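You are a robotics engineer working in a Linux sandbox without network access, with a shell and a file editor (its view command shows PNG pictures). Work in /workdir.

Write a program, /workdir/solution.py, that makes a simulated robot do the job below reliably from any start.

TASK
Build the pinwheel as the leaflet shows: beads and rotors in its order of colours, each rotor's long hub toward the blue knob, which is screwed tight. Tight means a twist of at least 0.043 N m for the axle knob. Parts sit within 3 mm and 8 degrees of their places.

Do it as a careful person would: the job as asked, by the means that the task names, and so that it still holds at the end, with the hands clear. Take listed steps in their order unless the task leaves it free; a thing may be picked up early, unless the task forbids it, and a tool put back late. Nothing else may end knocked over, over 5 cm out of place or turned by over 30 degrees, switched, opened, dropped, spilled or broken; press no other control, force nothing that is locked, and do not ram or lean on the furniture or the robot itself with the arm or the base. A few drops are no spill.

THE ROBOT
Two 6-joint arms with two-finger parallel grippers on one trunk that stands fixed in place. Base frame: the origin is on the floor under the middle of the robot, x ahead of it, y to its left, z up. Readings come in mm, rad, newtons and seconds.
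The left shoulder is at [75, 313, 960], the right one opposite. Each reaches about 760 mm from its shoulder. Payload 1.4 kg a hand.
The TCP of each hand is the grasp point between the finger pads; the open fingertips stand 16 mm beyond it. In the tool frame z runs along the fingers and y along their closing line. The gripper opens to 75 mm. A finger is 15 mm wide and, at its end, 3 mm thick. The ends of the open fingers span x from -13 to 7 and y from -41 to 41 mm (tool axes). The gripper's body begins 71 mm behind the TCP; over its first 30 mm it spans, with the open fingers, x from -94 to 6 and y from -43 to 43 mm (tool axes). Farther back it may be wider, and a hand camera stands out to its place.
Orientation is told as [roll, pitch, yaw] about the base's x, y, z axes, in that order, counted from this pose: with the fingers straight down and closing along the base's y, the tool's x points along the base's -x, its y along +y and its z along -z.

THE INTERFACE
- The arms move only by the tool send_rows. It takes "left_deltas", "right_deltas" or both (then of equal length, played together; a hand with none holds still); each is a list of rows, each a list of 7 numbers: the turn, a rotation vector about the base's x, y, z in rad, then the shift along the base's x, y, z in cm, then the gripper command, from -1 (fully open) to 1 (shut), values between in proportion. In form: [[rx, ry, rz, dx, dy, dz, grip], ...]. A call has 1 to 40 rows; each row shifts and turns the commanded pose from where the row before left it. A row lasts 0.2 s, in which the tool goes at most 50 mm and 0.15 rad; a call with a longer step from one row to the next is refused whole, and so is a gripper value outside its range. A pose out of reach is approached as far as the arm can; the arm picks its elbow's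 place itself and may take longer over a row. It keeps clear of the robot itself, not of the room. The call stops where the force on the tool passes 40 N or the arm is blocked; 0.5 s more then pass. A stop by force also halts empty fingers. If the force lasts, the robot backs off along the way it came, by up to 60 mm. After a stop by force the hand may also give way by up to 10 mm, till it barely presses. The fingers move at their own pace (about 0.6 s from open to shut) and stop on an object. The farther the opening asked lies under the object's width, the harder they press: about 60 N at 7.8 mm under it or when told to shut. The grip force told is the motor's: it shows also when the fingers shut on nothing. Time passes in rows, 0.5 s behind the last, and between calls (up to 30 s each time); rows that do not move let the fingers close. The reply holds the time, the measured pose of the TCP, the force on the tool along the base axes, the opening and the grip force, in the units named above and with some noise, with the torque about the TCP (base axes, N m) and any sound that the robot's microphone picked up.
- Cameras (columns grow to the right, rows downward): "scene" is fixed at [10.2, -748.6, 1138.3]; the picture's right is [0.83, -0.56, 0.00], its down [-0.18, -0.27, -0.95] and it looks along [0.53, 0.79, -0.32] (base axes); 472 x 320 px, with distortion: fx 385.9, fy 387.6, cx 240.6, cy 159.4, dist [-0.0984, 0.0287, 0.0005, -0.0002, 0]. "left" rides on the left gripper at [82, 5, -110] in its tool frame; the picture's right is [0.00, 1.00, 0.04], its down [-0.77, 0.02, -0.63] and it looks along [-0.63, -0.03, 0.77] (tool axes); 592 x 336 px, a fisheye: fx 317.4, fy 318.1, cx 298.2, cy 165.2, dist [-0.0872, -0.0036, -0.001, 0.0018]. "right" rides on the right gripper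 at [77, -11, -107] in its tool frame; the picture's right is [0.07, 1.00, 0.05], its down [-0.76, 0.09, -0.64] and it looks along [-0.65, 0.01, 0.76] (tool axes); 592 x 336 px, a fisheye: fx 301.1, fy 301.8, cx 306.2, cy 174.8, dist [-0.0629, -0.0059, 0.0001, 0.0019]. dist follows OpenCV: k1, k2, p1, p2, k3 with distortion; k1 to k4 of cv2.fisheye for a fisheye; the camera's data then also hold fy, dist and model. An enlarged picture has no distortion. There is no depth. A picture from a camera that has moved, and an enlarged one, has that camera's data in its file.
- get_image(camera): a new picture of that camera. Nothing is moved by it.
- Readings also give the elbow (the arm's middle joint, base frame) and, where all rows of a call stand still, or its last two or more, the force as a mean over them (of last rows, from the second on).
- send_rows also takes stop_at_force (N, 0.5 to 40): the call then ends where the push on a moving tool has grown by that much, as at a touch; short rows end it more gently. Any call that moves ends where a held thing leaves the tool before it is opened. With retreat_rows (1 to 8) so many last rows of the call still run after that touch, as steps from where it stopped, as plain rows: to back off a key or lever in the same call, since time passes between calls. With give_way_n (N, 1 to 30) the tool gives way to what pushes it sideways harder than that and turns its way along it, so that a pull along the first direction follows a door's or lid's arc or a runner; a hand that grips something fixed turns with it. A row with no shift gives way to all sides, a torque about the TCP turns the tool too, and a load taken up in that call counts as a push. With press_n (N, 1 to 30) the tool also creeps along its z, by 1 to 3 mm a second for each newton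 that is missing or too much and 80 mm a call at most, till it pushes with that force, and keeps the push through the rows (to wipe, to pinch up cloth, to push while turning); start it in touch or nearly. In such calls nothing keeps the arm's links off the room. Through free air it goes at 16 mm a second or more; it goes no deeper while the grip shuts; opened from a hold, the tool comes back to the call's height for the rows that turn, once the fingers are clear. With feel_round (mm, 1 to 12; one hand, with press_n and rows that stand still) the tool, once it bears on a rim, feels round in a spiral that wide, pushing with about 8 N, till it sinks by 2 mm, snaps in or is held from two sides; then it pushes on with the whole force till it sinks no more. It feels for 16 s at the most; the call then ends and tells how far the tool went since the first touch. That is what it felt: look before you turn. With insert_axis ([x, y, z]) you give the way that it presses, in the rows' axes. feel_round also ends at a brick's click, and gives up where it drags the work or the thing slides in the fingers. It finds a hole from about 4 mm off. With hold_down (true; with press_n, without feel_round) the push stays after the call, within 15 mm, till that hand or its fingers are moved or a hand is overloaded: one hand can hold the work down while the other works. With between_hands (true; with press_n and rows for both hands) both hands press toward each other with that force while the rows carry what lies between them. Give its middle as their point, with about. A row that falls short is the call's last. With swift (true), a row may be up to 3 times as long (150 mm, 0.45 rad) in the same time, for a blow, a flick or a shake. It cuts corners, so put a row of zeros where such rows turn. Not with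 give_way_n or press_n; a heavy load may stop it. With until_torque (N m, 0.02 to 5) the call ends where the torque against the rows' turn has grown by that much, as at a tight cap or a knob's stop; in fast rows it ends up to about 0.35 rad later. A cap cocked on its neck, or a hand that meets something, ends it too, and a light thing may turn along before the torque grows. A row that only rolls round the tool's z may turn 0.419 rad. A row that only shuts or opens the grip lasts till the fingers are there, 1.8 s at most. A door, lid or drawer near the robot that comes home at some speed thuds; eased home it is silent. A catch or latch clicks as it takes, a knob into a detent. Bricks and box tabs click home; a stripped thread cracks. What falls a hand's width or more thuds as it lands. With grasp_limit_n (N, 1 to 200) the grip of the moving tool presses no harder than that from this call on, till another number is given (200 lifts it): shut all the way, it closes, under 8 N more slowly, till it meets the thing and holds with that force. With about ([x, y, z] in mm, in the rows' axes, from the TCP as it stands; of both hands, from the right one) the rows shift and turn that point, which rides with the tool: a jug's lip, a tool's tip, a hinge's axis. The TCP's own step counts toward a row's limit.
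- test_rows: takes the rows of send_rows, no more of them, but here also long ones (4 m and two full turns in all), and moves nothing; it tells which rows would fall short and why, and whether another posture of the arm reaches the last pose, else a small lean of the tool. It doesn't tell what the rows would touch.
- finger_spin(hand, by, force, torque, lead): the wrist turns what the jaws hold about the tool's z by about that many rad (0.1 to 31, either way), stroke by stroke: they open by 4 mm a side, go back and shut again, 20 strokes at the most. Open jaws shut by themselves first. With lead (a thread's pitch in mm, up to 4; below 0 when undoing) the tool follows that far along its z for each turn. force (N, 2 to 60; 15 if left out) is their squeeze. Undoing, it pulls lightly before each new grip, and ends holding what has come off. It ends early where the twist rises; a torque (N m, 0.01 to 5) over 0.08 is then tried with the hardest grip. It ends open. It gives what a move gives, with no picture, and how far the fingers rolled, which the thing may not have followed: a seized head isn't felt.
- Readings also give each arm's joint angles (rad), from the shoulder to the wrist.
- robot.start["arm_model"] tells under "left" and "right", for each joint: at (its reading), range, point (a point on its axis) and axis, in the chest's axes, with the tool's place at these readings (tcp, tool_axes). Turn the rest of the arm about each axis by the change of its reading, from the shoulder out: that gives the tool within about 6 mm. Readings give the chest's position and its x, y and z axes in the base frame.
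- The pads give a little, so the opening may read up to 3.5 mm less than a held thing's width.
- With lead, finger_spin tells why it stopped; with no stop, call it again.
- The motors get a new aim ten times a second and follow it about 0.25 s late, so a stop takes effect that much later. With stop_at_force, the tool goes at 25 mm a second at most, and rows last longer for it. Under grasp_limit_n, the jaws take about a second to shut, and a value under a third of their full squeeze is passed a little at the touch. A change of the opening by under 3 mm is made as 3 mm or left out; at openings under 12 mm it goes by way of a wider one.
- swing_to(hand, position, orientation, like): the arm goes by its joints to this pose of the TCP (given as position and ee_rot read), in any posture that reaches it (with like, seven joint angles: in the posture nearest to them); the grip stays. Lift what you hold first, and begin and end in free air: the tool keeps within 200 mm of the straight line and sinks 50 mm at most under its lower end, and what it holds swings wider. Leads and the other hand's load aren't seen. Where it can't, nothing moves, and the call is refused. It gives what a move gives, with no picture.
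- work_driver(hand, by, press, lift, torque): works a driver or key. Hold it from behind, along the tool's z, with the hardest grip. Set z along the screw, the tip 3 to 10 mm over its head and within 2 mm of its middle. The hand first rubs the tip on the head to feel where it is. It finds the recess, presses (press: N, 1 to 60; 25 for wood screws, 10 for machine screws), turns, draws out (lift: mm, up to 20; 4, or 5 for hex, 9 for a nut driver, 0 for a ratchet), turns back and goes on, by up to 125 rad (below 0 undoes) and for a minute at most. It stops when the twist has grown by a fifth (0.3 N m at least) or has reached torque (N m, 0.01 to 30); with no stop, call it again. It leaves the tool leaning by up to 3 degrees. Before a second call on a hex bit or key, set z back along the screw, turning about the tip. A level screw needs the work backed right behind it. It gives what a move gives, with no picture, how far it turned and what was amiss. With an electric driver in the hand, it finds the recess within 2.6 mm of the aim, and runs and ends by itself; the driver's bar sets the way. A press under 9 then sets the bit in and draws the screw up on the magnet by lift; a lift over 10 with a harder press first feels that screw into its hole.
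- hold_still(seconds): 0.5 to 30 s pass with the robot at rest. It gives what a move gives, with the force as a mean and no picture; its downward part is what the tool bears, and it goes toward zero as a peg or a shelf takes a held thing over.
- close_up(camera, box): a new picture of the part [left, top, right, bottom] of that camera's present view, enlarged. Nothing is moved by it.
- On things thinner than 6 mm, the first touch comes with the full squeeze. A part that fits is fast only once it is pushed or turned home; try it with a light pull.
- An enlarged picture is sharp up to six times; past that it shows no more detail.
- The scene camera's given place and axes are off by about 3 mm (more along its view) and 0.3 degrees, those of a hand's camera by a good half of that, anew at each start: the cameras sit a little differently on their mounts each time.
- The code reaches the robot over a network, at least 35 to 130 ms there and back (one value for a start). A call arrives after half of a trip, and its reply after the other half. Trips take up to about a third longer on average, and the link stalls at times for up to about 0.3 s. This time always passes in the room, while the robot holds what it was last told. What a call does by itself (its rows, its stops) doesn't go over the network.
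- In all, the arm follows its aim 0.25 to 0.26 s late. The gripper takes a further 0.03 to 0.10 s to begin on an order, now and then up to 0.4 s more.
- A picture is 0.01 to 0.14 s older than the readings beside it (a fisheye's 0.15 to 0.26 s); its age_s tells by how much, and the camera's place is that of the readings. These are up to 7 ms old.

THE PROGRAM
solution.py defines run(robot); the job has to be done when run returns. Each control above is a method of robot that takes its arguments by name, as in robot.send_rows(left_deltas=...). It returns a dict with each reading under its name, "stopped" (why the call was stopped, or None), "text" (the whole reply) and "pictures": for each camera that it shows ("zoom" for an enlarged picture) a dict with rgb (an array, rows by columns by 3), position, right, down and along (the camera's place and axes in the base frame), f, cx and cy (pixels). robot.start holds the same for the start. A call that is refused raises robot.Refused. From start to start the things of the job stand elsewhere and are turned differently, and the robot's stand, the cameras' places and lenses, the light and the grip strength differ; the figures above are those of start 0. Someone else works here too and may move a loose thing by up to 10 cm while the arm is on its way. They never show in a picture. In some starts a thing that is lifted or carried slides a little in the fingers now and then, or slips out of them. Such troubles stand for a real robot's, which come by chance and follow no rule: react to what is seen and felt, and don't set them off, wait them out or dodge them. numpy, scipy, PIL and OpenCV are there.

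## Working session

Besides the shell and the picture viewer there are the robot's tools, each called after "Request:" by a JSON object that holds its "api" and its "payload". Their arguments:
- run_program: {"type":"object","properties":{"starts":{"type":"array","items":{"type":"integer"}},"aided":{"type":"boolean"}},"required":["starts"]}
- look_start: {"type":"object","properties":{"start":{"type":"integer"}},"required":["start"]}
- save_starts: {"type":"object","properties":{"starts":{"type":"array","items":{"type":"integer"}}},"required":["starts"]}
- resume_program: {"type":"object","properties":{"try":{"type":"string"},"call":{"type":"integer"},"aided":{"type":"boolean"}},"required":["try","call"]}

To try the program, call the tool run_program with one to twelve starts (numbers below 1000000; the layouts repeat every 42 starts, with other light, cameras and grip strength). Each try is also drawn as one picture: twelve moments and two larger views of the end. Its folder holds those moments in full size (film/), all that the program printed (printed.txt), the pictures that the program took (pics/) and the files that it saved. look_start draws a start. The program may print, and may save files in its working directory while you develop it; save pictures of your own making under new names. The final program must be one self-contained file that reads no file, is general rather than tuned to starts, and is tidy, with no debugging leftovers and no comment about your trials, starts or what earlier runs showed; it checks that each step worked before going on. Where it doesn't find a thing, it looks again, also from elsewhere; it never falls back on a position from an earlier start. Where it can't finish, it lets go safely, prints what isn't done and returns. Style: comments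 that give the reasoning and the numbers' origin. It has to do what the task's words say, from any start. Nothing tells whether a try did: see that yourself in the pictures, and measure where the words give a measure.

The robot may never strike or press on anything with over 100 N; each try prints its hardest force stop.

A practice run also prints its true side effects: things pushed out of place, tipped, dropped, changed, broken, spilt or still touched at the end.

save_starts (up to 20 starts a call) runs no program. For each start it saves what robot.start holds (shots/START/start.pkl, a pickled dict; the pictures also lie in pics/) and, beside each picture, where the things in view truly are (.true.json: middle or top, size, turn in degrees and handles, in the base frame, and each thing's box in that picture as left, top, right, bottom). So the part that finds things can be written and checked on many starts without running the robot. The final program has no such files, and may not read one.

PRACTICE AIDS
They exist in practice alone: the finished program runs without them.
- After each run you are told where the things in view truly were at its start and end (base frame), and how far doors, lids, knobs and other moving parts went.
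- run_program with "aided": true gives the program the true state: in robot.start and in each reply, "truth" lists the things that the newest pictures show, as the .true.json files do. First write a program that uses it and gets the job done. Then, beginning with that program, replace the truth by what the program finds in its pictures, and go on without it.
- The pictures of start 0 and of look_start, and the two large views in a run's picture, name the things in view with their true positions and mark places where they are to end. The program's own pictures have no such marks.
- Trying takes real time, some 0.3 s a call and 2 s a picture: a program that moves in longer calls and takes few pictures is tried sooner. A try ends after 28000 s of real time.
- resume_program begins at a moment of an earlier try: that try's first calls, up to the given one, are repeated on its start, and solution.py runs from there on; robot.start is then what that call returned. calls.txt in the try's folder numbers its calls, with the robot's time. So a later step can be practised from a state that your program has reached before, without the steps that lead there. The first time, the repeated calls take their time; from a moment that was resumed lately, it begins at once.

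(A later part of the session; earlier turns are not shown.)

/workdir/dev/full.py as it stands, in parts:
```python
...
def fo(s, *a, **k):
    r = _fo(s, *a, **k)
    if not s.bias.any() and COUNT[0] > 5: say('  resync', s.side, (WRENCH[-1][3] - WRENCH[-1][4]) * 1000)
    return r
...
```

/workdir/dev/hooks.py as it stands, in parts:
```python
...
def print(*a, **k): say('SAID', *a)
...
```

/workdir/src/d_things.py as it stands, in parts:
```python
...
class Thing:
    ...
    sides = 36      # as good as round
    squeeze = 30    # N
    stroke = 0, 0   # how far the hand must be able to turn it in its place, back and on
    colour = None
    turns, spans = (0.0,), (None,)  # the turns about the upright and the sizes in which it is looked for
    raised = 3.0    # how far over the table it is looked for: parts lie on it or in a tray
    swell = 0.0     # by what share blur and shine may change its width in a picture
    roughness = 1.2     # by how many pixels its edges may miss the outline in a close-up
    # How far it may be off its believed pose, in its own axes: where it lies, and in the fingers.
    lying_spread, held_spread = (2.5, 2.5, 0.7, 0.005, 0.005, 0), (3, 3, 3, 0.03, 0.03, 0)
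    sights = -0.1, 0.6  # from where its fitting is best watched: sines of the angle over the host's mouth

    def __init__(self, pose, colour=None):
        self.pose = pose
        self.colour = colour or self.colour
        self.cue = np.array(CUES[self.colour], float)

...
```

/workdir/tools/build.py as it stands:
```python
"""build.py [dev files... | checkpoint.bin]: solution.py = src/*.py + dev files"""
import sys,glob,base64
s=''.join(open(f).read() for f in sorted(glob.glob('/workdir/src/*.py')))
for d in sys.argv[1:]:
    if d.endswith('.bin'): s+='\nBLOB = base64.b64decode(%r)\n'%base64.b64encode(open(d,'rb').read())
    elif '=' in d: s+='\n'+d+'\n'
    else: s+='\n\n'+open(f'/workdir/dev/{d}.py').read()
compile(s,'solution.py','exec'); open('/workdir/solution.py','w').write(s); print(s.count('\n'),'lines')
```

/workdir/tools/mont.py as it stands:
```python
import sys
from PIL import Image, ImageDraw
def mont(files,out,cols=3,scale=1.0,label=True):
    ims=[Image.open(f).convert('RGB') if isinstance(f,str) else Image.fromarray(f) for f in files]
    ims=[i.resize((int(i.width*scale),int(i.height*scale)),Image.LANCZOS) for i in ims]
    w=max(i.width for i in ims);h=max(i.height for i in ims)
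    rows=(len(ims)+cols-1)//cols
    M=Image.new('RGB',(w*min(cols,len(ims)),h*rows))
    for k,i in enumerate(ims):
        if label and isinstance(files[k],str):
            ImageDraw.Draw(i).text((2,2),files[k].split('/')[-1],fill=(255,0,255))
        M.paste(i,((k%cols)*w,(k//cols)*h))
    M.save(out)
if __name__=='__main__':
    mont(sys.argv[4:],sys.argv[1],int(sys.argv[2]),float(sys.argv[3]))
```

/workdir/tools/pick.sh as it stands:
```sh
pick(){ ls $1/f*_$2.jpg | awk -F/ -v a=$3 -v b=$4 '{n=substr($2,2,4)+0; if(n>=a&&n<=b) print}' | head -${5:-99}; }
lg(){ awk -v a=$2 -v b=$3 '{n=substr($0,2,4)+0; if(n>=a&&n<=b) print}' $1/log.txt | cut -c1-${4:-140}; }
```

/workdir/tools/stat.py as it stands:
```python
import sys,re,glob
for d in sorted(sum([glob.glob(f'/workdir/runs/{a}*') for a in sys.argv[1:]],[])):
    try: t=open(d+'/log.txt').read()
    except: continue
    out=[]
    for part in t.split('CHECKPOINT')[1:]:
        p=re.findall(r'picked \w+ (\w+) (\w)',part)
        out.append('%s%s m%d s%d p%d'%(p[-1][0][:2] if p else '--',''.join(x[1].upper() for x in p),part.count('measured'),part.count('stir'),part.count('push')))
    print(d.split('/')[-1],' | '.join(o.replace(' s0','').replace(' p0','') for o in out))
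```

View /tmp/m.jpg

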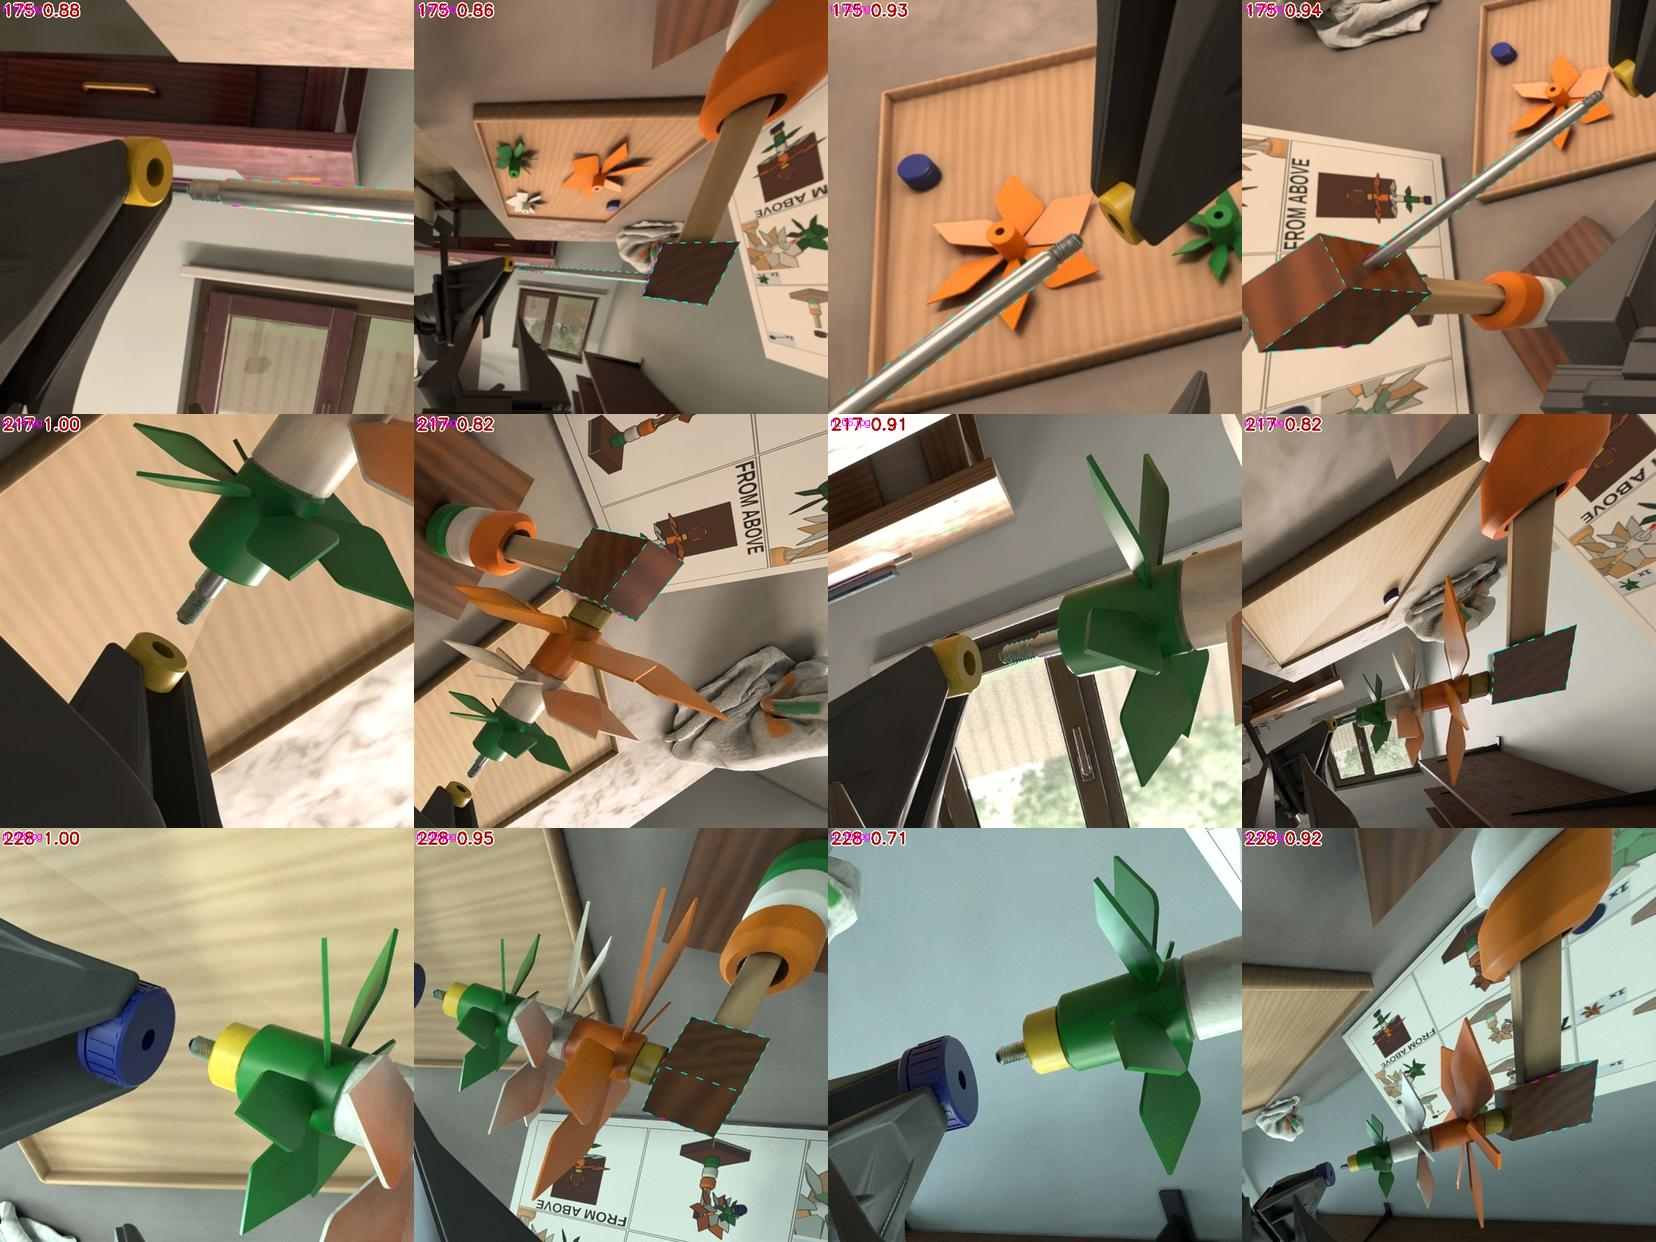

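```bash
cd /workdir/runs && source ../tools/pick.sh; lg 057_start224 150 250 130; lg 057_start215 160 230 130; lg 057_start217 190 320 130; for d in 05[567]_start*; do awk '/CHECKPOINT s1/{exit} /measured/{p=1;next} p&&/glance/{print; p=0}' $d/log.txt | sed 's/.*glance//; s/believed//' | tr -d '[]' ; done > /tmp/g.txt; python -c "
import numpy as np
a=np.array([[float(x) for x in l.split()] for l in open('/tmp/g.txt') if 'None' not in l]); np.set_printoptions(precision=2,suppress=True)
print(len(a),a.mean(0),a.std(0)); print((-a[:,2]>np.maximum(0.6,0.3+0.5*np.hypot(a[:,0],a[:,1]))).mean())"
```

```text
[156  362]   stick along [ 1.3  1.4 -5.4] 0.9722222222222222
[156  362]   measured host [ 0.8 -0.7  0. ] [-0.  -0.3  0. ] grasp [ 1.8 -1.4 -0.7] [-0.1  0.3  0.4]
[164  370]   glance [ 0.6 -1.2 -0.8] believed [-0.7  0.6 -2. ]
[164  370]      stir
[167  378]   glance [-0.8  0.6 -0.2] believed [-3.9  1.5 -1.8]
[175  390]   measured host [-0.3  0.8  0.2] [-0.1  0.  -0. ] grasp [ 0.7  2.4 -5.4] [-0.1  2.7  0.3]
[184  400]   glance [-1.2  1.  -0.7] believed [-1.2  0.7 -0.5]
[184  400]      stir
[187  408]   glance [-2.   2.3  0.3] believed [-4.5  1.4  1.2]
[194  420]   measured host [ 0.9 -0.9 -0.1] [ 0.  0. -0.] grasp [ 1.1 -0.2 -1.2] [ 0.1  1.6 -0.3]
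[203  430]   glance [-0.1  0.8 -0.6] believed [-1.5  1.4 -0.9]
[203  430]      stir
[206  438]   glance [-0.6  0.6 -0.2] believed [-3.2  1.  -1.6]
[214  452]   measured host [-1.   0.4  0.5] [ 0.1  0.2 -0.1] grasp [ 1.1 -0.6 -4.9] [ 0.1  2.5 -0.4]
[223  462]   glance [-0.6 -0.8 -2.3] believed [-0.3  0.1 -2.5]
[241  503]   push 2:62.2 2:61.7 3:60.6 4:59.4 4:50.5 4:50.2 5:49.8 5:47.2 5:42.1 5:41.9 6:41.9 7:41.2 0:42.2
[247  514]   inspected wooden stick 26.338016353230728 [  0.9   0.1 -26.3] want 24.2
[247  514] CHECKPOINT s1
[168  399] picked wooden stick left [12.  -0.  79.8] [-0.9  0.   0.3] w 10.2 11.3 cost 1.2
[182  427] picked wooden stick left [12.6  0.  89.8] [-1.  -0.  -0.2] w 10.2 11.3 cost 2.3
[190  448]   measured host [ 0.1 -0.1  0.1] [-0.2 -0.   0. ] grasp [ 1.   0.8 -0.5] [-0.  -0.1  0.1]
[198  456]   glance [-1.   1.1 -0.3] believed [-1.9  0.4 -0.8]
[198  456]      stir
[201  465]   glance [-2.9  3.3  0.9] believed [-4.9  1.1  0.6]
[208  477]   measured host [-0.1  0.8  0.4] [ 0.1 -0.1  0. ] grasp [ 0.5 -0.7 -4.1] [-0.   1.8  0.2]
[217  487]   glance [-0.6 -0.5 -0.9] believed [-0.9  0.3 -0.9]
[228  504]   push 2:62.8 3:57.7 3:51.8 3:48.8 3:43.9 3:41.3 3:41.3 4:41.6 5:41.5 0:41.5
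[193  457] picked green bead right [-10.6   0.   22.2] [ 0.8  0.  -0.7] w 31.0 32.1 cost 3.2
[201  479]   measured host [-0.3 -0.   0.6] [-0.3  0.2 -0. ] grasp [ 0.1 -1.  -0.8] [-0.2 -0.3  0.2]
[209  487]   glance [-2.4 -0.2 -0.5] believed [ 1.9  0.1 -0.8]
[209  487]      stir
[212  495]   glance [ 1.   1.  -0.6] believed [ 3.7 -0.6 -1. ]
[219  510]   measured host [ 1.1 -0.8  0.2] [ 0.2 -0.1  0. ] grasp [0.  1.5 0.6] [ 0.1  0.  -0.1]
[227  518]   glance [ 2.4 -1.9 -2.1] believed [ 0.8 -0.6 -2.8]
[230  523]   deep [ -0.3  -0.4 -19.9] believed [ -1.   -0.2 -19.9]
[238  548]   inspected green bead 154.50079827432887 [   0.6   -0.4 -154.5] want 156.3
[238  548] CHECKPOINT s2
[250  571] picked white bead left [-10.5   0.   21. ] [ 0.8 -0.  -0.7] w 31.0 32.1 cost 4.1
[251  576]   resync left [  0.3  22.9 -43.9  33.6  10.7 -14.6]
[252  579]   resync left [ -0.4 -22.7  55.5 -45.7  -1.5  -7.5]
[258  591]   measured host [0.3 0.9 0. ] [0.1 0.  0. ] grasp [-1.9 -0.   1.2] [-0.3 -0.2  0.3]
[259  594]   resync left [  0.  -19.4  42.7  -8.2  -0.2  -0.4]
[270  604]   glance [ 0.3  1.1 -4.9] believed [-0.   0.1 -3.8]
[273  609]   deep [ -1.3  -1.2 -22.2] believed [ -1.6  -0.6 -22.2]
[278  632]   resync left [ -3.2  16.1 -31.8  -0.7  21.3  -9.3]
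[281  638]   inspected white bead 127.36420628177518 [  -1.2   -0.7 -127.4] want 127.9
[281  638] CHECKPOINT s3
[290  655] picked orange bead left [-8.7 -0.  21.3] [ 0.8 -0.  -0.7] w 31.0 32.1 cost 4.2
[298  679]   measured host [-0.2 -0.3 -0.1] [-0.1  0.   0. ] grasp [-0.7 -1.   2.3] [ 0.1 -0.5 -0.1]
[299  682]   resync left [ -0.7 -31.9  48.1 -19.6   1.7   2.1]
[306  688]   glance [-4.8 -2.7 -2.9] believed [-0.9  0.1 -2.9]
[306  688]      stir
[309  697]   glance [ 4.6  3.8 -0.8] believed [ 3.1  1.8 -0.5]
[316  709]   measured host [ 0.2 -1.  -0.3] [ 0.1 -0.   0. ] grasp [0.2 1.6 0.5] [-0.1  0.5  0.1]
46 [-0.34 -0.26 -1.3  -0.69  0.17 -2.02] [1.07 1.25 1.02 0.8  0.79 1.08]
0.6086956521739131
```

```bash
cd /workdir && sed -i 's/    if not s.bias.any() and COUNT\[0\] > 5:/    if had and not s.bias.any():/; s/^    r = _fo(s, \*a, \*\*k)/    had = s.bias.any(); r = _fo(s, *a, **k)/' dev/full.py && python tools/build.py hooks full && timeout 200 python tools/dry.py 3:0 | cut -c1-100
```

```text
2433 lines
3 0 [527. -79.] ok 36s |sti r2.4 |bea l2.9 |bea l2.8 |bea l3.0 |blo l1.0 r3.3 |spa l4.8 |rot r2.9 |r
```

Request:
{"api": "run_program", "payload": {"starts": [210,212,213,216,219,221,223,225,226,227,229,259]}}

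```text
start 210: the program ran to its end; ended at 1774 s after 727 calls; force stops 0; side effects: none; picture: runs/058_start210/film.png
truly, at the start (base frame, mm): pinwheel foot middle [577.0, -6.0, 760.0], turned -73.0 degrees; square stick middle [519.0, 154.0, 761.0], turned 106.0 degrees; axle block middle [531.0, 223.0, 763.0], turned -85.0 degrees; pinwheel rotor middle [562.0, -191.0, 763.0], turned 127.0 degrees; large bead middle [682.0, 378.0, 759.0], turned 26.0 degrees; pinwheel rotor middle [450.0, -319.0, 763.0], turned 27.0 degrees; large bead middle [543.0, 331.0, 764.0], turned 100.0 degrees; pinwheel rotor middle [414.0, -187.0, 763.0], turned 144.0 degrees; large bead middle [535.0, 425.0, 759.0], turned -146.0 degrees; axle spacer middle [489.0, 265.0, 754.0], turned 93.0 degrees; axle spacer middle [415.0, 263.0, 754.0], turned 145.0 degrees; axle knob middle [570.0, -360.0, 757.0], turned -179.0 degrees; stick parts tray middle [523.0, 246.0, 754.0], turned -85.0 degrees; rotor tray middle [518.0, -262.0, 752.0], turned -84.0 degrees
truly, at the end (base frame, mm): pinwheel foot middle [577.0, -6.0, 760.0], turned -73.0 degrees; square stick middle [576.0, -8.0, 844.0], turned -163.0 degrees; axle block middle [525.0, -24.0, 932.0], turned -73.0 degrees; pinwheel rotor middle [540.0, -19.0, 935.0], turned -71.0 degrees; large bead middle [576.0, -8.0, 849.0], turned -27.0 degrees; pinwheel rotor middle [516.0, -27.0, 933.0], turned -74.0 degrees; large bead middle [576.0, -7.0, 820.0], turned -26.0 degrees; pinwheel rotor middle [492.0, -34.0, 932.0], turned -69.0 degrees; large bead middle [577.0, -7.0, 790.0], turned -175.0 degrees; axle spacer middle [475.0, -39.0, 931.0], turned 104.0 degrees; axle knob middle [464.0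, -42.0, 931.0], turned -75.0 degrees; rotor tray middle [518.0, -262.0, 752.0], turned -84.0 degrees; stick parts tray middle [524.0, 246.0, 754.0], turned -85.0 degrees
[158  381] SAID the wooden stick isn't where it was; starting that step afresh
[726 1766] SAID The pinwheel is built and its knob is tight.

start 212: the program ran to its end; ended at 2029 s after 806 calls; force stops 0; side effects: none; picture: runs/058_start212/film.png
truly, at the start (base frame, mm): pinwheel foot middle [418.0, -98.0, 752.0], turned 151.0 degrees; square stick middle [402.0, 34.0, 754.0], turned 81.0 degrees; axle block middle [374.0, 96.0, 756.0], turned 68.0 degrees; pinwheel rotor middle [504.0, -305.0, 754.0], turned 44.0 degrees; large bead middle [537.0, 183.0, 751.0], turned 170.0 degrees; pinwheel rotor middle [365.0, -461.0, 754.0], turned 108.0 degrees; large bead middle [355.0, 309.0, 751.0], turned 109.0 degrees; pinwheel rotor middle [346.0, -308.0, 754.0], turned -138.0 degrees; large bead middle [285.0, 235.0, 756.0], turned -42.0 degrees; axle spacer middle [232.0, 99.0, 741.0], turned 117.0 degrees; axle spacer middle [264.0, 37.0, 746.0], turned 103.0 degrees; axle knob middle [612.0, -459.0, 743.0], turned -86.0 degrees; stick parts tray middle [380.0, 136.0, 746.0], turned -85.0 degrees; rotor tray middle [440.0, -369.0, 744.0], turned -89.0 degrees; pinwheel leaflet middle [710.0, -37.0, 869.0], turned -83.0 degrees
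truly, at the end (base frame, mm): pinwheel foot middle [418.0, -98.0, 752.0], turned 151.0 degrees; square stick middle [418.0, -100.0, 835.0], turned -119.0 degrees; axle block middle [393.0, -147.0, 921.0], turned -29.0 degrees; pinwheel rotor middle [401.0, -132.0, 924.0], turned 149.0 degrees; large bead middle [419.0, -100.0, 839.0], turned 150.0 degrees; pinwheel rotor middle [389.0, -155.0, 922.0], turned 156.0 degrees; large bead middle [418.0, -100.0, 811.0], turned 149.0 degrees; pinwheel rotor middle [377.0, -177.0, 921.0], turned -31.0 degrees; large bead middle [418.0, -99.0, 782.0], turned -70.0 degrees; axle spacer middle [409.0, -117.0, 925.0], turned 152.0 degrees; axle spacer middle [369.0, -191.0, 920.0], turned 152.0 degrees; axle knob middle [364.0, -201.0, 920.0], turned 143.0 degrees; rotor tray middle [441.0, -369.0, 744.0], turned -89.0 degrees; stick parts tray middle [378.0, 135.0, 746.0], turned -87.0 degrees
[376  811] SAID the fingers missed the yellow spacer; starting that step afresh
[805 2022] SAID The pinwheel is built and its knob is tight.

start 213: the program ran to its end; ended at 1769 s after 755 calls; force stops 0; side effects: none; picture: runs/058_start213/film.png
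truly, at the start (base frame, mm): pinwheel foot middle [527.0, -79.0, 762.0], turned -138.0 degrees; square stick middle [484.0, 90.0, 765.0], turned -75.0 degrees; axle block middle [452.0, 151.0, 768.0], turned -109.0 degrees; pinwheel rotor middle [591.0, -259.0, 764.0], turned -129.0 degrees; large bead middle [580.0, 345.0, 761.0], turned 14.0 degrees; pinwheel rotor middle [509.0, -399.0, 764.0], turned -56.0 degrees; large bead middle [445.0, 261.0, 766.0], turned 139.0 degrees; pinwheel rotor middle [451.0, -252.0, 764.0], turned 21.0 degrees; large bead middle [359.0, 352.0, 761.0], turned 72.0 degrees; axle spacer middle [336.0, 220.0, 756.0], turned -6.0 degrees; axle spacer middle [369.0, 117.0, 756.0], turned 68.0 degrees; axle knob middle [594.0, -391.0, 758.0], turned -38.0 degrees; stick parts tray middle [452.0, 178.0, 757.0], turned -70.0 degrees; rotor tray middle [555.0, -328.0, 754.0], turned -80.0 degrees
truly, at the end (base frame, mm): pinwheel foot middle [527.0, -78.0, 762.0], turned -138.0 degrees; square stick middle [527.0, -80.0, 844.0], turned 43.0 degrees; axle block middle [489.0, -116.0, 928.0], turned -47.0 degrees; pinwheel rotor middle [501.0, -106.0, 931.0], turned -64.0 degrees; large bead middle [527.0, -80.0, 848.0], turned -44.0 degrees; pinwheel rotor middle [483.0, -122.0, 930.0], turned 137.0 degrees; large bead middle [527.0, -80.0, 819.0], turned 161.0 degrees; pinwheel rotor middle [465.0, -139.0, 928.0], turned 133.0 degrees; large bead middle [527.0, -79.0, 791.0], turned 50.0 degrees; axle spacer middle [452.0, -150.0, 928.0], turned -50.0 degrees; axle knob middle [444.0, -158.0, 928.0], turned 160.0 degrees; stick parts tray middle [452.0, 178.0, 757.0], turned -70.0 degrees; rotor tray middle [555.0, -328.0, 754.0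], turned -80.0 degrees
[754 1763] SAID The pinwheel is built and its knob is tight.

start 216: the program ran to its end; ended at 1867 s after 777 calls; force stops 0; side effects: none; picture: runs/058_start216/film.png
truly, at the start (base frame, mm): pinwheel foot middle [553.0, -158.0, 747.0], turned -84.0 degrees; square stick middle [528.0, 5.0, 747.0], turned 97.0 degrees; axle block middle [505.0, 89.0, 751.0], turned -66.0 degrees; pinwheel rotor middle [515.0, -352.0, 749.0], turned 35.0 degrees; large bead middle [690.0, 176.0, 746.0], turned -150.0 degrees; pinwheel rotor middle [385.0, -504.0, 749.0], turned -55.0 degrees; large bead middle [552.0, 285.0, 746.0], turned -25.0 degrees; pinwheel rotor middle [373.0, -317.0, 749.0], turned 144.0 degrees; large bead middle [421.0, 297.0, 746.0], turned 3.0 degrees; axle spacer middle [503.0, 37.0, 741.0], turned 50.0 degrees; axle spacer middle [373.0, 98.0, 736.0], turned 180.0 degrees; axle knob middle [570.0, -444.0, 743.0], turned -75.0 degrees; stick parts tray middle [519.0, 107.0, 742.0], turned -93.0 degrees; rotor tray middle [464.0, -415.0, 739.0], turned -92.0 degrees
truly, at the end (base frame, mm): pinwheel foot middle [549.0, -158.0, 747.0], turned -84.0 degrees; square stick middle [548.0, -159.0, 830.0], turned -84.0 degrees; axle block middle [495.0, -166.0, 916.0], turned -84.0 degrees; pinwheel rotor middle [511.0, -164.0, 919.0], turned 93.0 degrees; large bead middle [548.0, -160.0, 835.0], turned -130.0 degrees; pinwheel rotor middle [486.0, -167.0, 918.0], turned -81.0 degrees; large bead middle [548.0, -159.0, 806.0], turned -133.0 degrees; pinwheel rotor middle [461.0, -169.0, 917.0], turned -81.0 degrees; large bead middle [549.0, -159.0, 777.0], turned -61.0 degrees; axle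 spacer middle [528.0, -162.0, 920.0], turned -55.0 degrees; axle spacer middle [444.0, -171.0, 916.0], turned 126.0 degrees; axle knob middle [433.0, -172.0, 916.0], turned 134.0 degrees; rotor tray middle [464.0, -415.0, 739.0], turned -92.0 degrees; stick parts tray middle [519.0, 107.0, 742.0], turned -93.0 degrees
[776 1858] SAID The pinwheel is built and its knob is tight.

start 219: the program ran to its end; ended at 1760 s after 809 calls; force stops 0; side effects: none; picture: runs/058_start219/film.png
truly, at the start (base frame, mm): pinwheel foot middle [560.0, -10.0, 756.0], turned -159.0 degrees; square stick middle [448.0, 166.0, 758.0], turned -96.0 degrees; axle block middle [424.0, 236.0, 760.0], turned -103.0 degrees; pinwheel rotor middle [506.0, -226.0, 758.0], turned 169.0 degrees; large bead middle [520.0, 288.0, 760.0], turned -46.0 degrees; pinwheel rotor middle [400.0, -365.0, 758.0], turned 51.0 degrees; large bead middle [453.0, 340.0, 760.0], turned -61.0 degrees; pinwheel rotor middle [371.0, -236.0, 758.0], turned 64.0 degrees; large bead middle [419.0, 430.0, 755.0], turned -176.0 degrees; axle spacer middle [354.0, 305.0, 750.0], turned -11.0 degrees; axle spacer middle [323.0, 210.0, 750.0], turned 165.0 degrees; axle knob middle [522.0, -345.0, 752.0], turned -135.0 degrees; stick parts tray middle [431.0, 252.0, 750.0], turned -88.0 degrees; rotor tray middle [463.0, -279.0, 748.0], turned -77.0 degrees
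truly, at the end (base frame, mm): pinwheel foot middle [560.0, -10.0, 756.0], turned -159.0 degrees; square stick middle [559.0, -10.0, 842.0], turned -69.0 degrees; axle block middle [508.0, -30.0, 931.0], turned -69.0 degrees; pinwheel rotor middle [522.0, -24.0, 934.0], turned 113.0 degrees; large bead middle [560.0, -10.0, 847.0], turned -68.0 degrees; pinwheel rotor middle [498.0, -34.0, 933.0], turned -72.0 degrees; large bead middle [560.0, -10.0, 817.0], turned -64.0 degrees; pinwheel rotor middle [474.0, -43.0, 932.0], turned 108.0 degrees; large bead middle [560.0, -9.0, 787.0], turned 158.0 degrees; axle spacer middle [395.0, -13.0, 748.0], turned -32.0 degrees; axle knob middle [522.0, -345.0, 752.0], turned -135.0 degrees; rotor tray middle [463.0, -279.0, 748.0], turned -77.0 degrees; stick parts tray middle [431.0, 252.0, 750.0], turned -88.0 degrees
[199  470] SAID the looks at the wooden stick don't agree; starting that step afresh
[757 1631] SAID the yellow spacer isn't seen on the brown block; starting that step afresh
[808 1755] SAID The pinwheel isn't finished: the yellow spacer is nowhere to be seen. Fitted so far: wooden stick, green bead, white bead, orange bead, brown block, yellow spacer, orange rotor, white rotor, green rotor; all other parts are still to be fitted.

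start 221: the program ran to its end; ended at 1771 s after 741 calls; force stops 0; side effects: none; picture: runs/058_start221/film.png
truly, at the start (base frame, mm): pinwheel foot middle [475.0, -106.0, 753.0], turned 62.0 degrees; square stick middle [427.0, 45.0, 752.0], turned -78.0 degrees; axle block middle [422.0, 93.0, 756.0], turned 84.0 degrees; pinwheel rotor middle [481.0, -330.0, 755.0], turned 16.0 degrees; large bead middle [535.0, 228.0, 757.0], turned -148.0 degrees; pinwheel rotor middle [397.0, -480.0, 755.0], turned 44.0 degrees; large bead middle [351.0, 294.0, 752.0], turned 135.0 degrees; pinwheel rotor middle [357.0, -355.0, 756.0], turned 112.0 degrees; large bead middle [259.0, 211.0, 752.0], turned -11.0 degrees; axle spacer middle [327.0, 61.0, 746.0], turned 151.0 degrees; axle spacer middle [394.0, 173.0, 746.0], turned 175.0 degrees; axle knob middle [477.0, -443.0, 749.0], turned 154.0 degrees; stick parts tray middle [435.0, 122.0, 747.0], turned -90.0 degrees; rotor tray middle [463.0, -397.0, 745.0], turned -84.0 degrees
truly, at the end (base frame, mm): pinwheel foot middle [475.0, -106.0, 753.0], turned 62.0 degrees; square stick middle [475.0, -108.0, 836.0], turned -28.0 degrees; axle block middle [450.0, -155.0, 923.0], turned -28.0 degrees; pinwheel rotor middle [458.0, -141.0, 926.0], turned 152.0 degrees; large bead middle [476.0, -108.0, 841.0], turned -118.0 degrees; pinwheel rotor middle [446.0, -163.0, 925.0], turned -30.0 degrees; large bead middle [476.0, -107.0, 812.0], turned 151.0 degrees; pinwheel rotor middle [434.0, -185.0, 924.0], turned -24.0 degrees; large bead middle [475.0, -107.0, 783.0], turned -42.0 degrees; axle spacer middle [466.0, -125.0, 927.0], turned 126.0 degrees; axle spacer middle [426.0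, -200.0, 923.0], turned 156.0 degrees; axle knob middle [421.0, -210.0, 923.0], turned 57.0 degrees; rotor tray middle [463.0, -397.0, 745.0], turned -84.0 degrees; stick parts tray middle [435.0, 122.0, 747.0], turned -90.0 degrees
[244  516] SAID the white bead isn't where it was; starting that step afresh
[740 1765] SAID The pinwheel is built and its knob is tight.

start 223: the program ran to its end; ended at 1831 s after 775 calls; force stops 0; side effects: none; picture: runs/058_start223/film.png
truly, at the start (base frame, mm): pinwheel foot middle [459.0, -72.0, 748.0], turned -82.0 degrees; square stick middle [419.0, 102.0, 747.0], turned 93.0 degrees; axle block middle [431.0, 186.0, 751.0], turned 120.0 degrees; pinwheel rotor middle [444.0, -280.0, 750.0], turned 149.0 degrees; large bead middle [586.0, 213.0, 747.0], turned -96.0 degrees; pinwheel rotor middle [299.0, -408.0, 750.0], turned -149.0 degrees; large bead middle [428.0, 388.0, 747.0], turned 94.0 degrees; pinwheel rotor middle [339.0, -225.0, 750.0], turned 61.0 degrees; large bead middle [388.0, 315.0, 751.0], turned -46.0 degrees; axle spacer middle [337.0, 168.0, 742.0], turned -77.0 degrees; axle spacer middle [282.0, 213.0, 737.0], turned 139.0 degrees; axle knob middle [507.0, -442.0, 744.0], turned -21.0 degrees; stick parts tray middle [431.0, 206.0, 742.0], turned -96.0 degrees; rotor tray middle [382.0, -320.0, 740.0], turned -94.0 degrees
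truly, at the end (base frame, mm): pinwheel foot middle [461.0, -73.0, 748.0], turned -80.0 degrees; square stick middle [461.0, -72.0, 829.0], turned 100.0 degrees; axle block middle [452.0, -21.0, 913.0], turned -170.0 degrees; pinwheel rotor middle [453.0, -28.0, 916.0], turned -174.0 degrees; large bead middle [460.0, -72.0, 833.0], turned -167.0 degrees; pinwheel rotor middle [449.0, -4.0, 914.0], turned 14.0 degrees; large bead middle [461.0, -72.0, 805.0], turned 12.0 degrees; pinwheel rotor middle [445.0, 20.0, 913.0], turned -168.0 degrees; large bead middle [461.0, -72.0, 777.0], turned -178.0 degrees; axle spacer middle [455.0, -44.0, 916.0], turned -168.0 degrees; axle spacer middle [638.0, 60.0, 740.0], turned -169.0 degrees; axle knob middle [441.0, 39.0, 913.0], turned -163.0 degrees; rotor tray middle [382.0, -320.0, 740.0], turned -94.0 degrees; stick parts tray middle [432.0, 205.0, 742.0], turned -95.0 degrees
[231  514] SAID the white bead isn't where it was; starting that step afresh
[774 1827] SAID The pinwheel is built and its knob is tight.

start 225: the program ran to its end; ended at 1774 s after 757 calls; force stops 0; side effects: none; picture: runs/058_start225/film.png
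truly, at the start (base frame, mm): pinwheel foot middle [451.0, -118.0, 746.0], turned -157.0 degrees; square stick middle [388.0, 49.0, 748.0], turned 84.0 degrees; axle block middle [390.0, 115.0, 750.0], turned -97.0 degrees; pinwheel rotor middle [380.0, -338.0, 748.0], turned -16.0 degrees; large bead middle [586.0, 217.0, 745.0], turned -57.0 degrees; pinwheel rotor middle [274.0, -443.0, 748.0], turned 32.0 degrees; large bead middle [433.0, 300.0, 745.0], turned -41.0 degrees; pinwheel rotor middle [260.0, -323.0, 748.0], turned -168.0 degrees; large bead middle [352.0, 324.0, 745.0], turned 86.0 degrees; axle spacer middle [320.0, 83.0, 740.0], turned -155.0 degrees; axle spacer middle [324.0, 206.0, 740.0], turned -85.0 degrees; axle knob middle [478.0, -448.0, 742.0], turned 28.0 degrees; rotor tray middle [345.0, -394.0, 738.0], turned -87.0 degrees; pinwheel leaflet middle [693.0, -100.0, 863.0], turned -96.0 degrees; stick parts tray middle [387.0, 139.0, 740.0], turned -97.0 degrees
truly, at the end (base frame, mm): pinwheel foot middle [451.0, -118.0, 746.0], turned -157.0 degrees; square stick middle [450.0, -119.0, 831.0], turned 23.0 degrees; axle block middle [400.0, -140.0, 919.0], turned -67.0 degrees; pinwheel rotor middle [416.0, -134.0, 922.0], turned 116.0 degrees; large bead middle [451.0, -120.0, 836.0], turned -115.0 degrees; pinwheel rotor middle [393.0, -144.0, 921.0], turned 115.0 degrees; large bead middle [451.0, -119.0, 806.0], turned -68.0 degrees; pinwheel rotor middle [368.0, -154.0, 919.0], turned -67.0 degrees; large bead middle [451.0, -118.0, 777.0], turned -37.0 degrees; axle spacer middle [353.0, -160.0, 918.0], turned -52.0 degrees; axle knob middle [342.0, -165.0, 918.0], turned 95.0 degrees; rotor tray middle [345.0, -394.0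, 738.0], turned -87.0 degrees; stick parts tray middle [386.0, 139.0, 740.0], turned -96.0 degrees
[420  876] SAID the white rotor isn't where it was; starting that step afresh
[485 1020] SAID the white rotor isn't seen on the brown block; starting that step afresh
[756 1768] SAID The pinwheel is built and its knob is tight.

start 226: the program ran to its end; ended at 1790 s after 775 calls; force stops 0; side effects: none; picture: runs/058_start226/film.png
truly, at the start (base frame, mm): pinwheel foot middle [478.0, 0.0, 751.0], turned 163.0 degrees; square stick middle [461.0, 167.0, 754.0], turned 111.0 degrees; axle block middle [444.0, 216.0, 757.0], turned -72.0 degrees; pinwheel rotor middle [522.0, -209.0, 753.0], turned -111.0 degrees; large bead middle [590.0, 351.0, 750.0], turned -14.0 degrees; pinwheel rotor middle [410.0, -386.0, 753.0], turned 94.0 degrees; large bead middle [444.0, 321.0, 756.0], turned -102.0 degrees; pinwheel rotor middle [397.0, -188.0, 753.0], turned -117.0 degrees; large bead middle [441.0, 407.0, 750.0], turned -178.0 degrees; axle spacer middle [430.0, 241.0, 746.0], turned 135.0 degrees; axle spacer middle [303.0, 165.0, 740.0], turned -87.0 degrees; axle knob middle [612.0, -370.0, 748.0], turned 168.0 degrees; stick parts tray middle [431.0, 236.0, 747.0], turned -72.0 degrees; rotor tray middle [484.0, -294.0, 743.0], turned -84.0 degrees
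truly, at the end (base frame, mm): pinwheel foot middle [478.0, 0.0, 751.0], turned 163.0 degrees; square stick middle [479.0, -1.0, 833.0], turned 163.0 degrees; axle block middle [465.0, -52.0, 918.0], turned -17.0 degrees; pinwheel rotor middle [469.0, -37.0, 922.0], turned -19.0 degrees; large bead middle [479.0, -1.0, 838.0], turned 28.0 degrees; pinwheel rotor middle [462.0, -60.0, 920.0], turned -46.0 degrees; large bead middle [478.0, -1.0, 809.0], turned -60.0 degrees; pinwheel rotor middle [455.0, -84.0, 919.0], turned -19.0 degrees; large bead middle [478.0, 0.0, 781.0], turned -162.0 degrees; axle spacer middle [474.0, -20.0, 922.0], turned 142.0 degrees; axle spacer middle [450.0, -100.0, 918.0], turned 167.0 degrees; axle knob middle [447.0, -111.0, 918.0], turned -19.0 degrees; stick parts tray middle [431.0, 236.0, 747.0], turned -72.0 degrees; rotor tray middle [484.0, -294.0, 743.0], turned -84.0 degrees
truly, parts that move: brown carton back bottom flap turns from 90 (shut) to 0 (open) degrees: 0 at the start, 0 to 0 on the way, 0 at the end; brown carton right bottom flap turns from 90 (shut) to 0 (open) degrees: -0 at the start, -0 to -0 on the way, -0 at the end; brown carton back wall turns from 90 (shut) to 0 (open) degrees: 178 at the start, 178 to 178 on the way, 178 at the end
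[774 1785] SAID The pinwheel is built and its knob is tight.

start 227: the program ran to its end; ended at 1700 s after 700 calls; force stops 0; side effects: none; picture: runs/058_start227/film.png
truly, at the start (base frame, mm): pinwheel foot middle [503.0, 67.0, 750.0], turned 95.0 degrees; square stick middle [492.0, 257.0, 754.0], turned 106.0 degrees; axle block middle [454.0, 331.0, 757.0], turned 89.0 degrees; pinwheel rotor middle [588.0, -119.0, 752.0], turned -44.0 degrees; large bead middle [557.0, 394.0, 754.0], turned 171.0 degrees; pinwheel rotor middle [481.0, -238.0, 752.0], turned 156.0 degrees; large bead middle [371.0, 512.0, 749.0], turned 28.0 degrees; pinwheel rotor middle [468.0, -94.0, 752.0], turned -122.0 degrees; large bead middle [304.0, 503.0, 749.0], turned -24.0 degrees; axle spacer middle [392.0, 293.0, 745.0], turned 18.0 degrees; axle spacer middle [359.0, 327.0, 745.0], turned -140.0 degrees; axle knob middle [678.0, -240.0, 746.0], turned -133.0 degrees; stick parts tray middle [460.0, 355.0, 746.0], turned -75.0 degrees; rotor tray middle [556.0, -150.0, 742.0], turned -79.0 degrees
truly, at the end (base frame, mm): pinwheel foot middle [503.0, 67.0, 750.0], turned 95.0 degrees; square stick middle [504.0, 66.0, 831.0], turned 95.0 degrees; axle block middle [509.0, 14.0, 916.0], turned 5.0 degrees; pinwheel rotor middle [508.0, 30.0, 919.0], turned -175.0 degrees; large bead middle [504.0, 66.0, 836.0], turned -177.0 degrees; pinwheel rotor middle [510.0, 5.0, 918.0], turned 9.0 degrees; large bead middle [504.0, 66.0, 808.0], turned -52.0 degrees; pinwheel rotor middle [512.0, -20.0, 917.0], turned 3.0 degrees; large bead middle [504.0, 66.0, 779.0], turned 14.0 degrees; axle spacer middle [513.0, -36.0, 916.0], turned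 -179.0 degrees; axle knob middle [514.0, -47.0, 916.0], turned 175.0 degrees; stick parts tray middle [461.0, 354.0, 746.0], turned -75.0 degrees; rotor tray middle [556.0, -150.0, 742.0], turned -79.0 degrees
[699 1694] SAID The pinwheel is built and its knob is tight.

start 229: the program ran to its end; ended at 1742 s after 710 calls; force stops 0; side effects: none; picture: runs/058_start229/film.png
truly, at the start (base frame, mm): pinwheel foot middle [461.0, 12.0, 762.0], turned -25.0 degrees; square stick middle [425.0, 149.0, 764.0], turned 83.0 degrees; axle block middle [438.0, 208.0, 766.0], turned -97.0 degrees; pinwheel rotor middle [479.0, -245.0, 764.0], turned -148.0 degrees; large bead middle [516.0, 270.0, 766.0], turned 177.0 degrees; pinwheel rotor middle [353.0, -378.0, 764.0], turned -145.0 degrees; large bead middle [438.0, 411.0, 761.0], turned -38.0 degrees; pinwheel rotor middle [308.0, -277.0, 765.0], turned -68.0 degrees; large bead middle [315.0, 415.0, 761.0], turned 137.0 degrees; axle spacer middle [358.0, 231.0, 756.0], turned 66.0 degrees; axle spacer middle [341.0, 203.0, 756.0], turned 65.0 degrees; axle knob middle [430.0, -423.0, 758.0], turned 139.0 degrees; rotor tray middle [410.0, -303.0, 754.0], turned -91.0 degrees; stick parts tray middle [435.0, 232.0, 757.0], turned -97.0 degrees
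truly, at the end (base frame, mm): pinwheel foot middle [461.0, 12.0, 762.0], turned -26.0 degrees; square stick middle [461.0, 11.0, 845.0], turned 65.0 degrees; axle block middle [439.0, -38.0, 931.0], turned -25.0 degrees; pinwheel rotor middle [446.0, -23.0, 934.0], turned 155.0 degrees; large bead middle [461.0, 10.0, 850.0], turned -174.0 degrees; pinwheel rotor middle [435.0, -46.0, 933.0], turned 152.0 degrees; large bead middle [461.0, 11.0, 821.0], turned -140.0 degrees; pinwheel rotor middle [425.0, -68.0, 931.0], turned -25.0 degrees; large bead middle [461.0, 12.0, 792.0], turned 15.0 degrees; axle spacer middle [417.0, -84.0, 931.0], turned -10.0 degrees; axle knob middle [412.0, -94.0, 930.0], turned 28.0 degrees; rotor tray middle [410.0, -303.0, 754.0], turned -91.0 degrees; stick parts tray middle [437.0, 233.0, 757.0], turned -97.0 degrees
[709 1737] SAID The pinwheel is built and its knob is tight.

start 259: the program ran to its end; ended at 1937 s after 856 calls; force stops 0; side effects: none; picture: runs/058_start259/film.png
truly, at the start (base frame, mm): pinwheel foot middle [587.0, -46.0, 756.0], turned -60.0 degrees; square stick middle [462.0, 116.0, 757.0], turned 88.0 degrees; axle block middle [464.0, 168.0, 762.0], turned -81.0 degrees; pinwheel rotor middle [586.0, -267.0, 758.0], turned 19.0 degrees; large bead middle [601.0, 277.0, 755.0], turned 150.0 degrees; pinwheel rotor middle [459.0, -364.0, 758.0], turned 104.0 degrees; large bead middle [433.0, 272.0, 761.0], turned 114.0 degrees; pinwheel rotor middle [447.0, -234.0, 758.0], turned -113.0 degrees; large bead middle [298.0, 187.0, 755.0], turned 136.0 degrees; axle spacer middle [316.0, 118.0, 745.0], turned -30.0 degrees; axle spacer middle [350.0, 114.0, 751.0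], turned 31.0 degrees; axle knob middle [650.0, -360.0, 753.0], turned -129.0 degrees; stick parts tray middle [454.0, 191.0, 752.0], turned -81.0 degrees; rotor tray middle [540.0, -310.0, 749.0], turned -91.0 degrees
truly, at the end (base frame, mm): pinwheel foot middle [587.0, -46.0, 756.0], turned -60.0 degrees; square stick middle [586.0, -47.0, 837.0], turned 120.0 degrees; axle block middle [542.0, -74.0, 921.0], turned -60.0 degrees; pinwheel rotor middle [556.0, -66.0, 924.0], turned -60.0 degrees; large bead middle [587.0, -47.0, 842.0], turned 74.0 degrees; pinwheel rotor middle [535.0, -78.0, 923.0], turned -127.0 degrees; large bead middle [587.0, -47.0, 814.0], turned 119.0 degrees; pinwheel rotor middle [513.0, -90.0, 922.0], turned -73.0 degrees; large bead middle [588.0, -46.0, 785.0], turned 122.0 degrees; axle spacer middle [499.0, -99.0, 921.0], turned 103.0 degrees; axle spacer middle [570.0, -57.0, 925.0], turned 121.0 degrees; axle knob middle [490.0, -104.0, 921.0], turned -63.0 degrees; rotor tray middle [540.0, -310.0, 749.0], turned -91.0 degrees; stick parts tray middle [454.0, 191.0, 752.0], turned -81.0 degrees
[150  350] SAID the wooden stick slipped out of the fingers; starting that step afresh
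[633 1267] SAID the yellow spacer isn't where it was; starting that step afresh
[855 1932] SAID The pinwheel is built and its knob is tight.
```

```bash
cd /workdir/runs && source ../tools/pick.sh; python ../tools/stat.py 058 | cut -c1-200; lg 058_start219 690 760 130 | grep -v "^ "; echo; awk '/CHECKPOINT s9/{p=1} /CHECKPOINT s10/{print;exit} p' 058_start223/log.txt | cut -c1-130; echo; lg 058_start225 440 500 130
```

```text
058_start210 stLL m1 p1 | beL m1 | beL m1 | beL m1 | blLR m1 p1 | spLR m1 | roR m1 | roR m1 | roR m1 | spLR m1 s1 | knR m1
058_start212 stR m1 p1 | beR m1 | beL m1 | beL m2 s1 | blR m1 p1 | spRR m1 | roR m1 s1 | roR m1 | roR m1 | spR m1 | knR m1 s1
058_start213 stR m1 p1 | beL m2 s1 | beL m2 s2 | beL m2 s1 | blLR m1 p1 | spR m2 s1 | roR m1 | roR m1 | roR m1 | spL m1 | knR m1
058_start216 stLR m1 p1 | beLR m1 | beLR m1 | beLR m1 | blR m1 p1 | spL m1 | roR m1 | roR m1 | roR m1 | spR m2 s1 | knR m1
058_start219 stLL m1 p1 | beL m2 s1 | beL m1 | beL m1 s1 | blLR m1 p1 | spLR m1 | roR m1 | roR m1 | roR m1 s1 | spLR m1
058_start221 stRR m1 p1 | beR m1 | beL m2 s1 | beL m1 | blLR m1 p1 | spR m1 | roR m1 | roR m1 | roR m1 | spR m1 | knR m1
058_start223 stL m1 p1 | beL m1 | beL m1 | beL m1 | blR m1 p1 | spL m1 | roRL m1 | roRL m1 | roL m1 | spLL m1 | knRL m2
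058_start225 stL m1 p1 | beL m1 | beL m1 | beL m1 | blR m1 p1 | spL m1 s1 | roR m1 s1 | roRR m2 s1 | roR m1 | spL m1 s1 | knRR m1 s1
058_start226 stL m1 s1 p1 | beL m1 | beL m1 | beL m1 | blLR m1 p1 | spLR m1 | roR m1 | roR m1 s1 | roR m1 s1 | spR m1 | knR m1 s1
058_start227 stL m1 p1 | beL m1 | beL m1 | beL m1 | blL m1 p1 | spLR m1 | roR m1 | roR m1 | roR m1 | spR m1 | knR m1
058_start229 stL m1 p1 | beL m1 | beL m1 | beL m1 | blLR m1 s1 p1 | spLR m1 | roR m1 | roR m1 | roR m1 | spR m1 | knR m1 s1
058_start259 stL m1 p1 | beR m2 s1 | beL m4 s3 | beL m1 | blLR m1 p1 | spLR m1 | roR m1 | roR m1 | roR m1 | spR m1 | knRR m1 s1
[704 1525] picked yellow spacer right [ 5.9  0.  18.6] [-0.5 -0.  -0.8] w 14.8 15.9 cost 4.3
[720 1552]   measured host [ 0.3 -1.2 -0.5] [ 0.2 -0.5  0.3] grasp [-3.1  2.2 -2.7] [ 0.3 -2.   0.2]
[729 1563]   glance [-1.5 -0.3 -2.8] believed [ 1.2  0.9 -4.7]
[732 1566]   deep [ -5.9  -1.8 -14. ] believed [  0.6  -0.3 -18.1]
[735 1575] TEXT heard: thud
[757 1631] SAID the yellow spacer isn't seen on the brown block; starting that step afresh

[542 1174] CHECKPOINT s9
[550 1194] picked yellow spacer left [ 0.7 -0.  17. ] [ 0.  0. -1.] w 13.6 15.0 cost 4.1
[561 1216] picked yellow spacer left [ 2.8 -0.  18.1] [-0.4 -0.  -0.9] w 14.0 15.0 cost 3.7
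[570 1238]   measured host [-0.1 -0.6 -1. ] [-0.4 -0.3 -0.2] grasp [2.  1.  0.3] [0.5 0.6 0.2]
[580 1249]   glance [-2.8 -1.1 -3.1] believed [-0.8 -1.7 -3.1]
[583 1253]   deep [  2.9   0.7 -18.3] believed [  1.2   1.6 -18. ]
[591 1276]   inspected yellow spacer 19.364262950575096 [ -0.4   0.3 -19.4] want 17.7
[591 1276] CHECKPOINT s10

[441  920] picked white rotor right [ 7.   0.  31.1] [-0.5 -0.  -0.8] w 18.6 19.7 cost 3.0
[449  942]   measured host [ 0.1 -0.  -0.3] [ 0.  -0.4  0.3] grasp [ 1.6 -0.3 -0.5] [ 0.3 -0.5  0.2]
[457  951]   glance [-1.9  0.4 -1.3] believed [-0.5 -0.1 -2.5]
[460  955]   deep [ -1.2  -2.6 -27.9] believed [ -1.    0.8 -17.1]
[464  972] TEXT heard: thud
[485 1020] SAID the white rotor isn't seen on the brown block; starting that step afresh
[500 1063] found again white rotor [ 324.8 -126.7  732.4] z[  0.   1. 100.] was [ 422.  -132.7  923.7] z[-92. -39.  -4.]
```

```bash
cd /workdir/runs && source ../tools/pick.sh; lg 058_start223 592 690 130; python ../tools/mont.py /tmp/m.jpg 4 0.6 $(pick 058_start219 Spacer 716 729 3) $(pick 058_start219 Block 730 732 2) $(pick 058_start225 Rotor 455 457 1) $(pick 058_start225 Block 458 460 2) $(pick 058_start223 Spacer 579 591 2) $(pick 058_start223 Knob 612 660 6)
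```

```text
[600 1297] picked blue knob right [-6.4 -0.  19.8] [ 0.6  0.  -0.8] w 23.4 25.2 cost 1.6
[614 1331] picked blue knob left [ 5.2  0.  19.9] [-0.4 -0.  -0.9] w 23.4 25.2 cost 2.8
[622 1350]   measured host [ 0.3 -0.1 -0.4] [0.1 0.2 0.1] grasp [0.9 1.  0.3] [-0.2  0.5 -0.1]
[632 1359]   glance [ 0.4  2.3 -2.1] believed [ 0.4 -1.2 -3.5]
[636 1370]   drawn 4.5
[638 1377] TEXT heard: thud
[653 1402]   measured host [-1.9  0.2  1.3] [-1.1  1.   0.9] grasp [ 0.1 -1.  -0.5] [ 0.1 -0.5  0. ]
[664 1412]   glance [ 1.1  1.6 -4.8] believed [ 0.4 -1.1 -3.2]
[668 1424]   drawn 7.0
[674 1452]   stroke -55 58 d 3.5 M 112 w 23.7
[678 1470] STOPPED stopped in row 22 (left hand): the torque grew by the amount asked; the com
[678 1470]   stroke -55 31 d 3.8 M -102 w 23.8
[679 1472]   stroke 31 41 d 3.8 M 89 w 23.7
[682 1478]   stroke 31 41 d 3.8 M 50 w 38.6
[682 1478]   resistance 38 at 31 d 3.8
[685 1493]   stroke -55 55 d 4.1 M 87 w 24.2
[689 1511]   stroke -55 55 d 4.4 M 58 w 23.7
```

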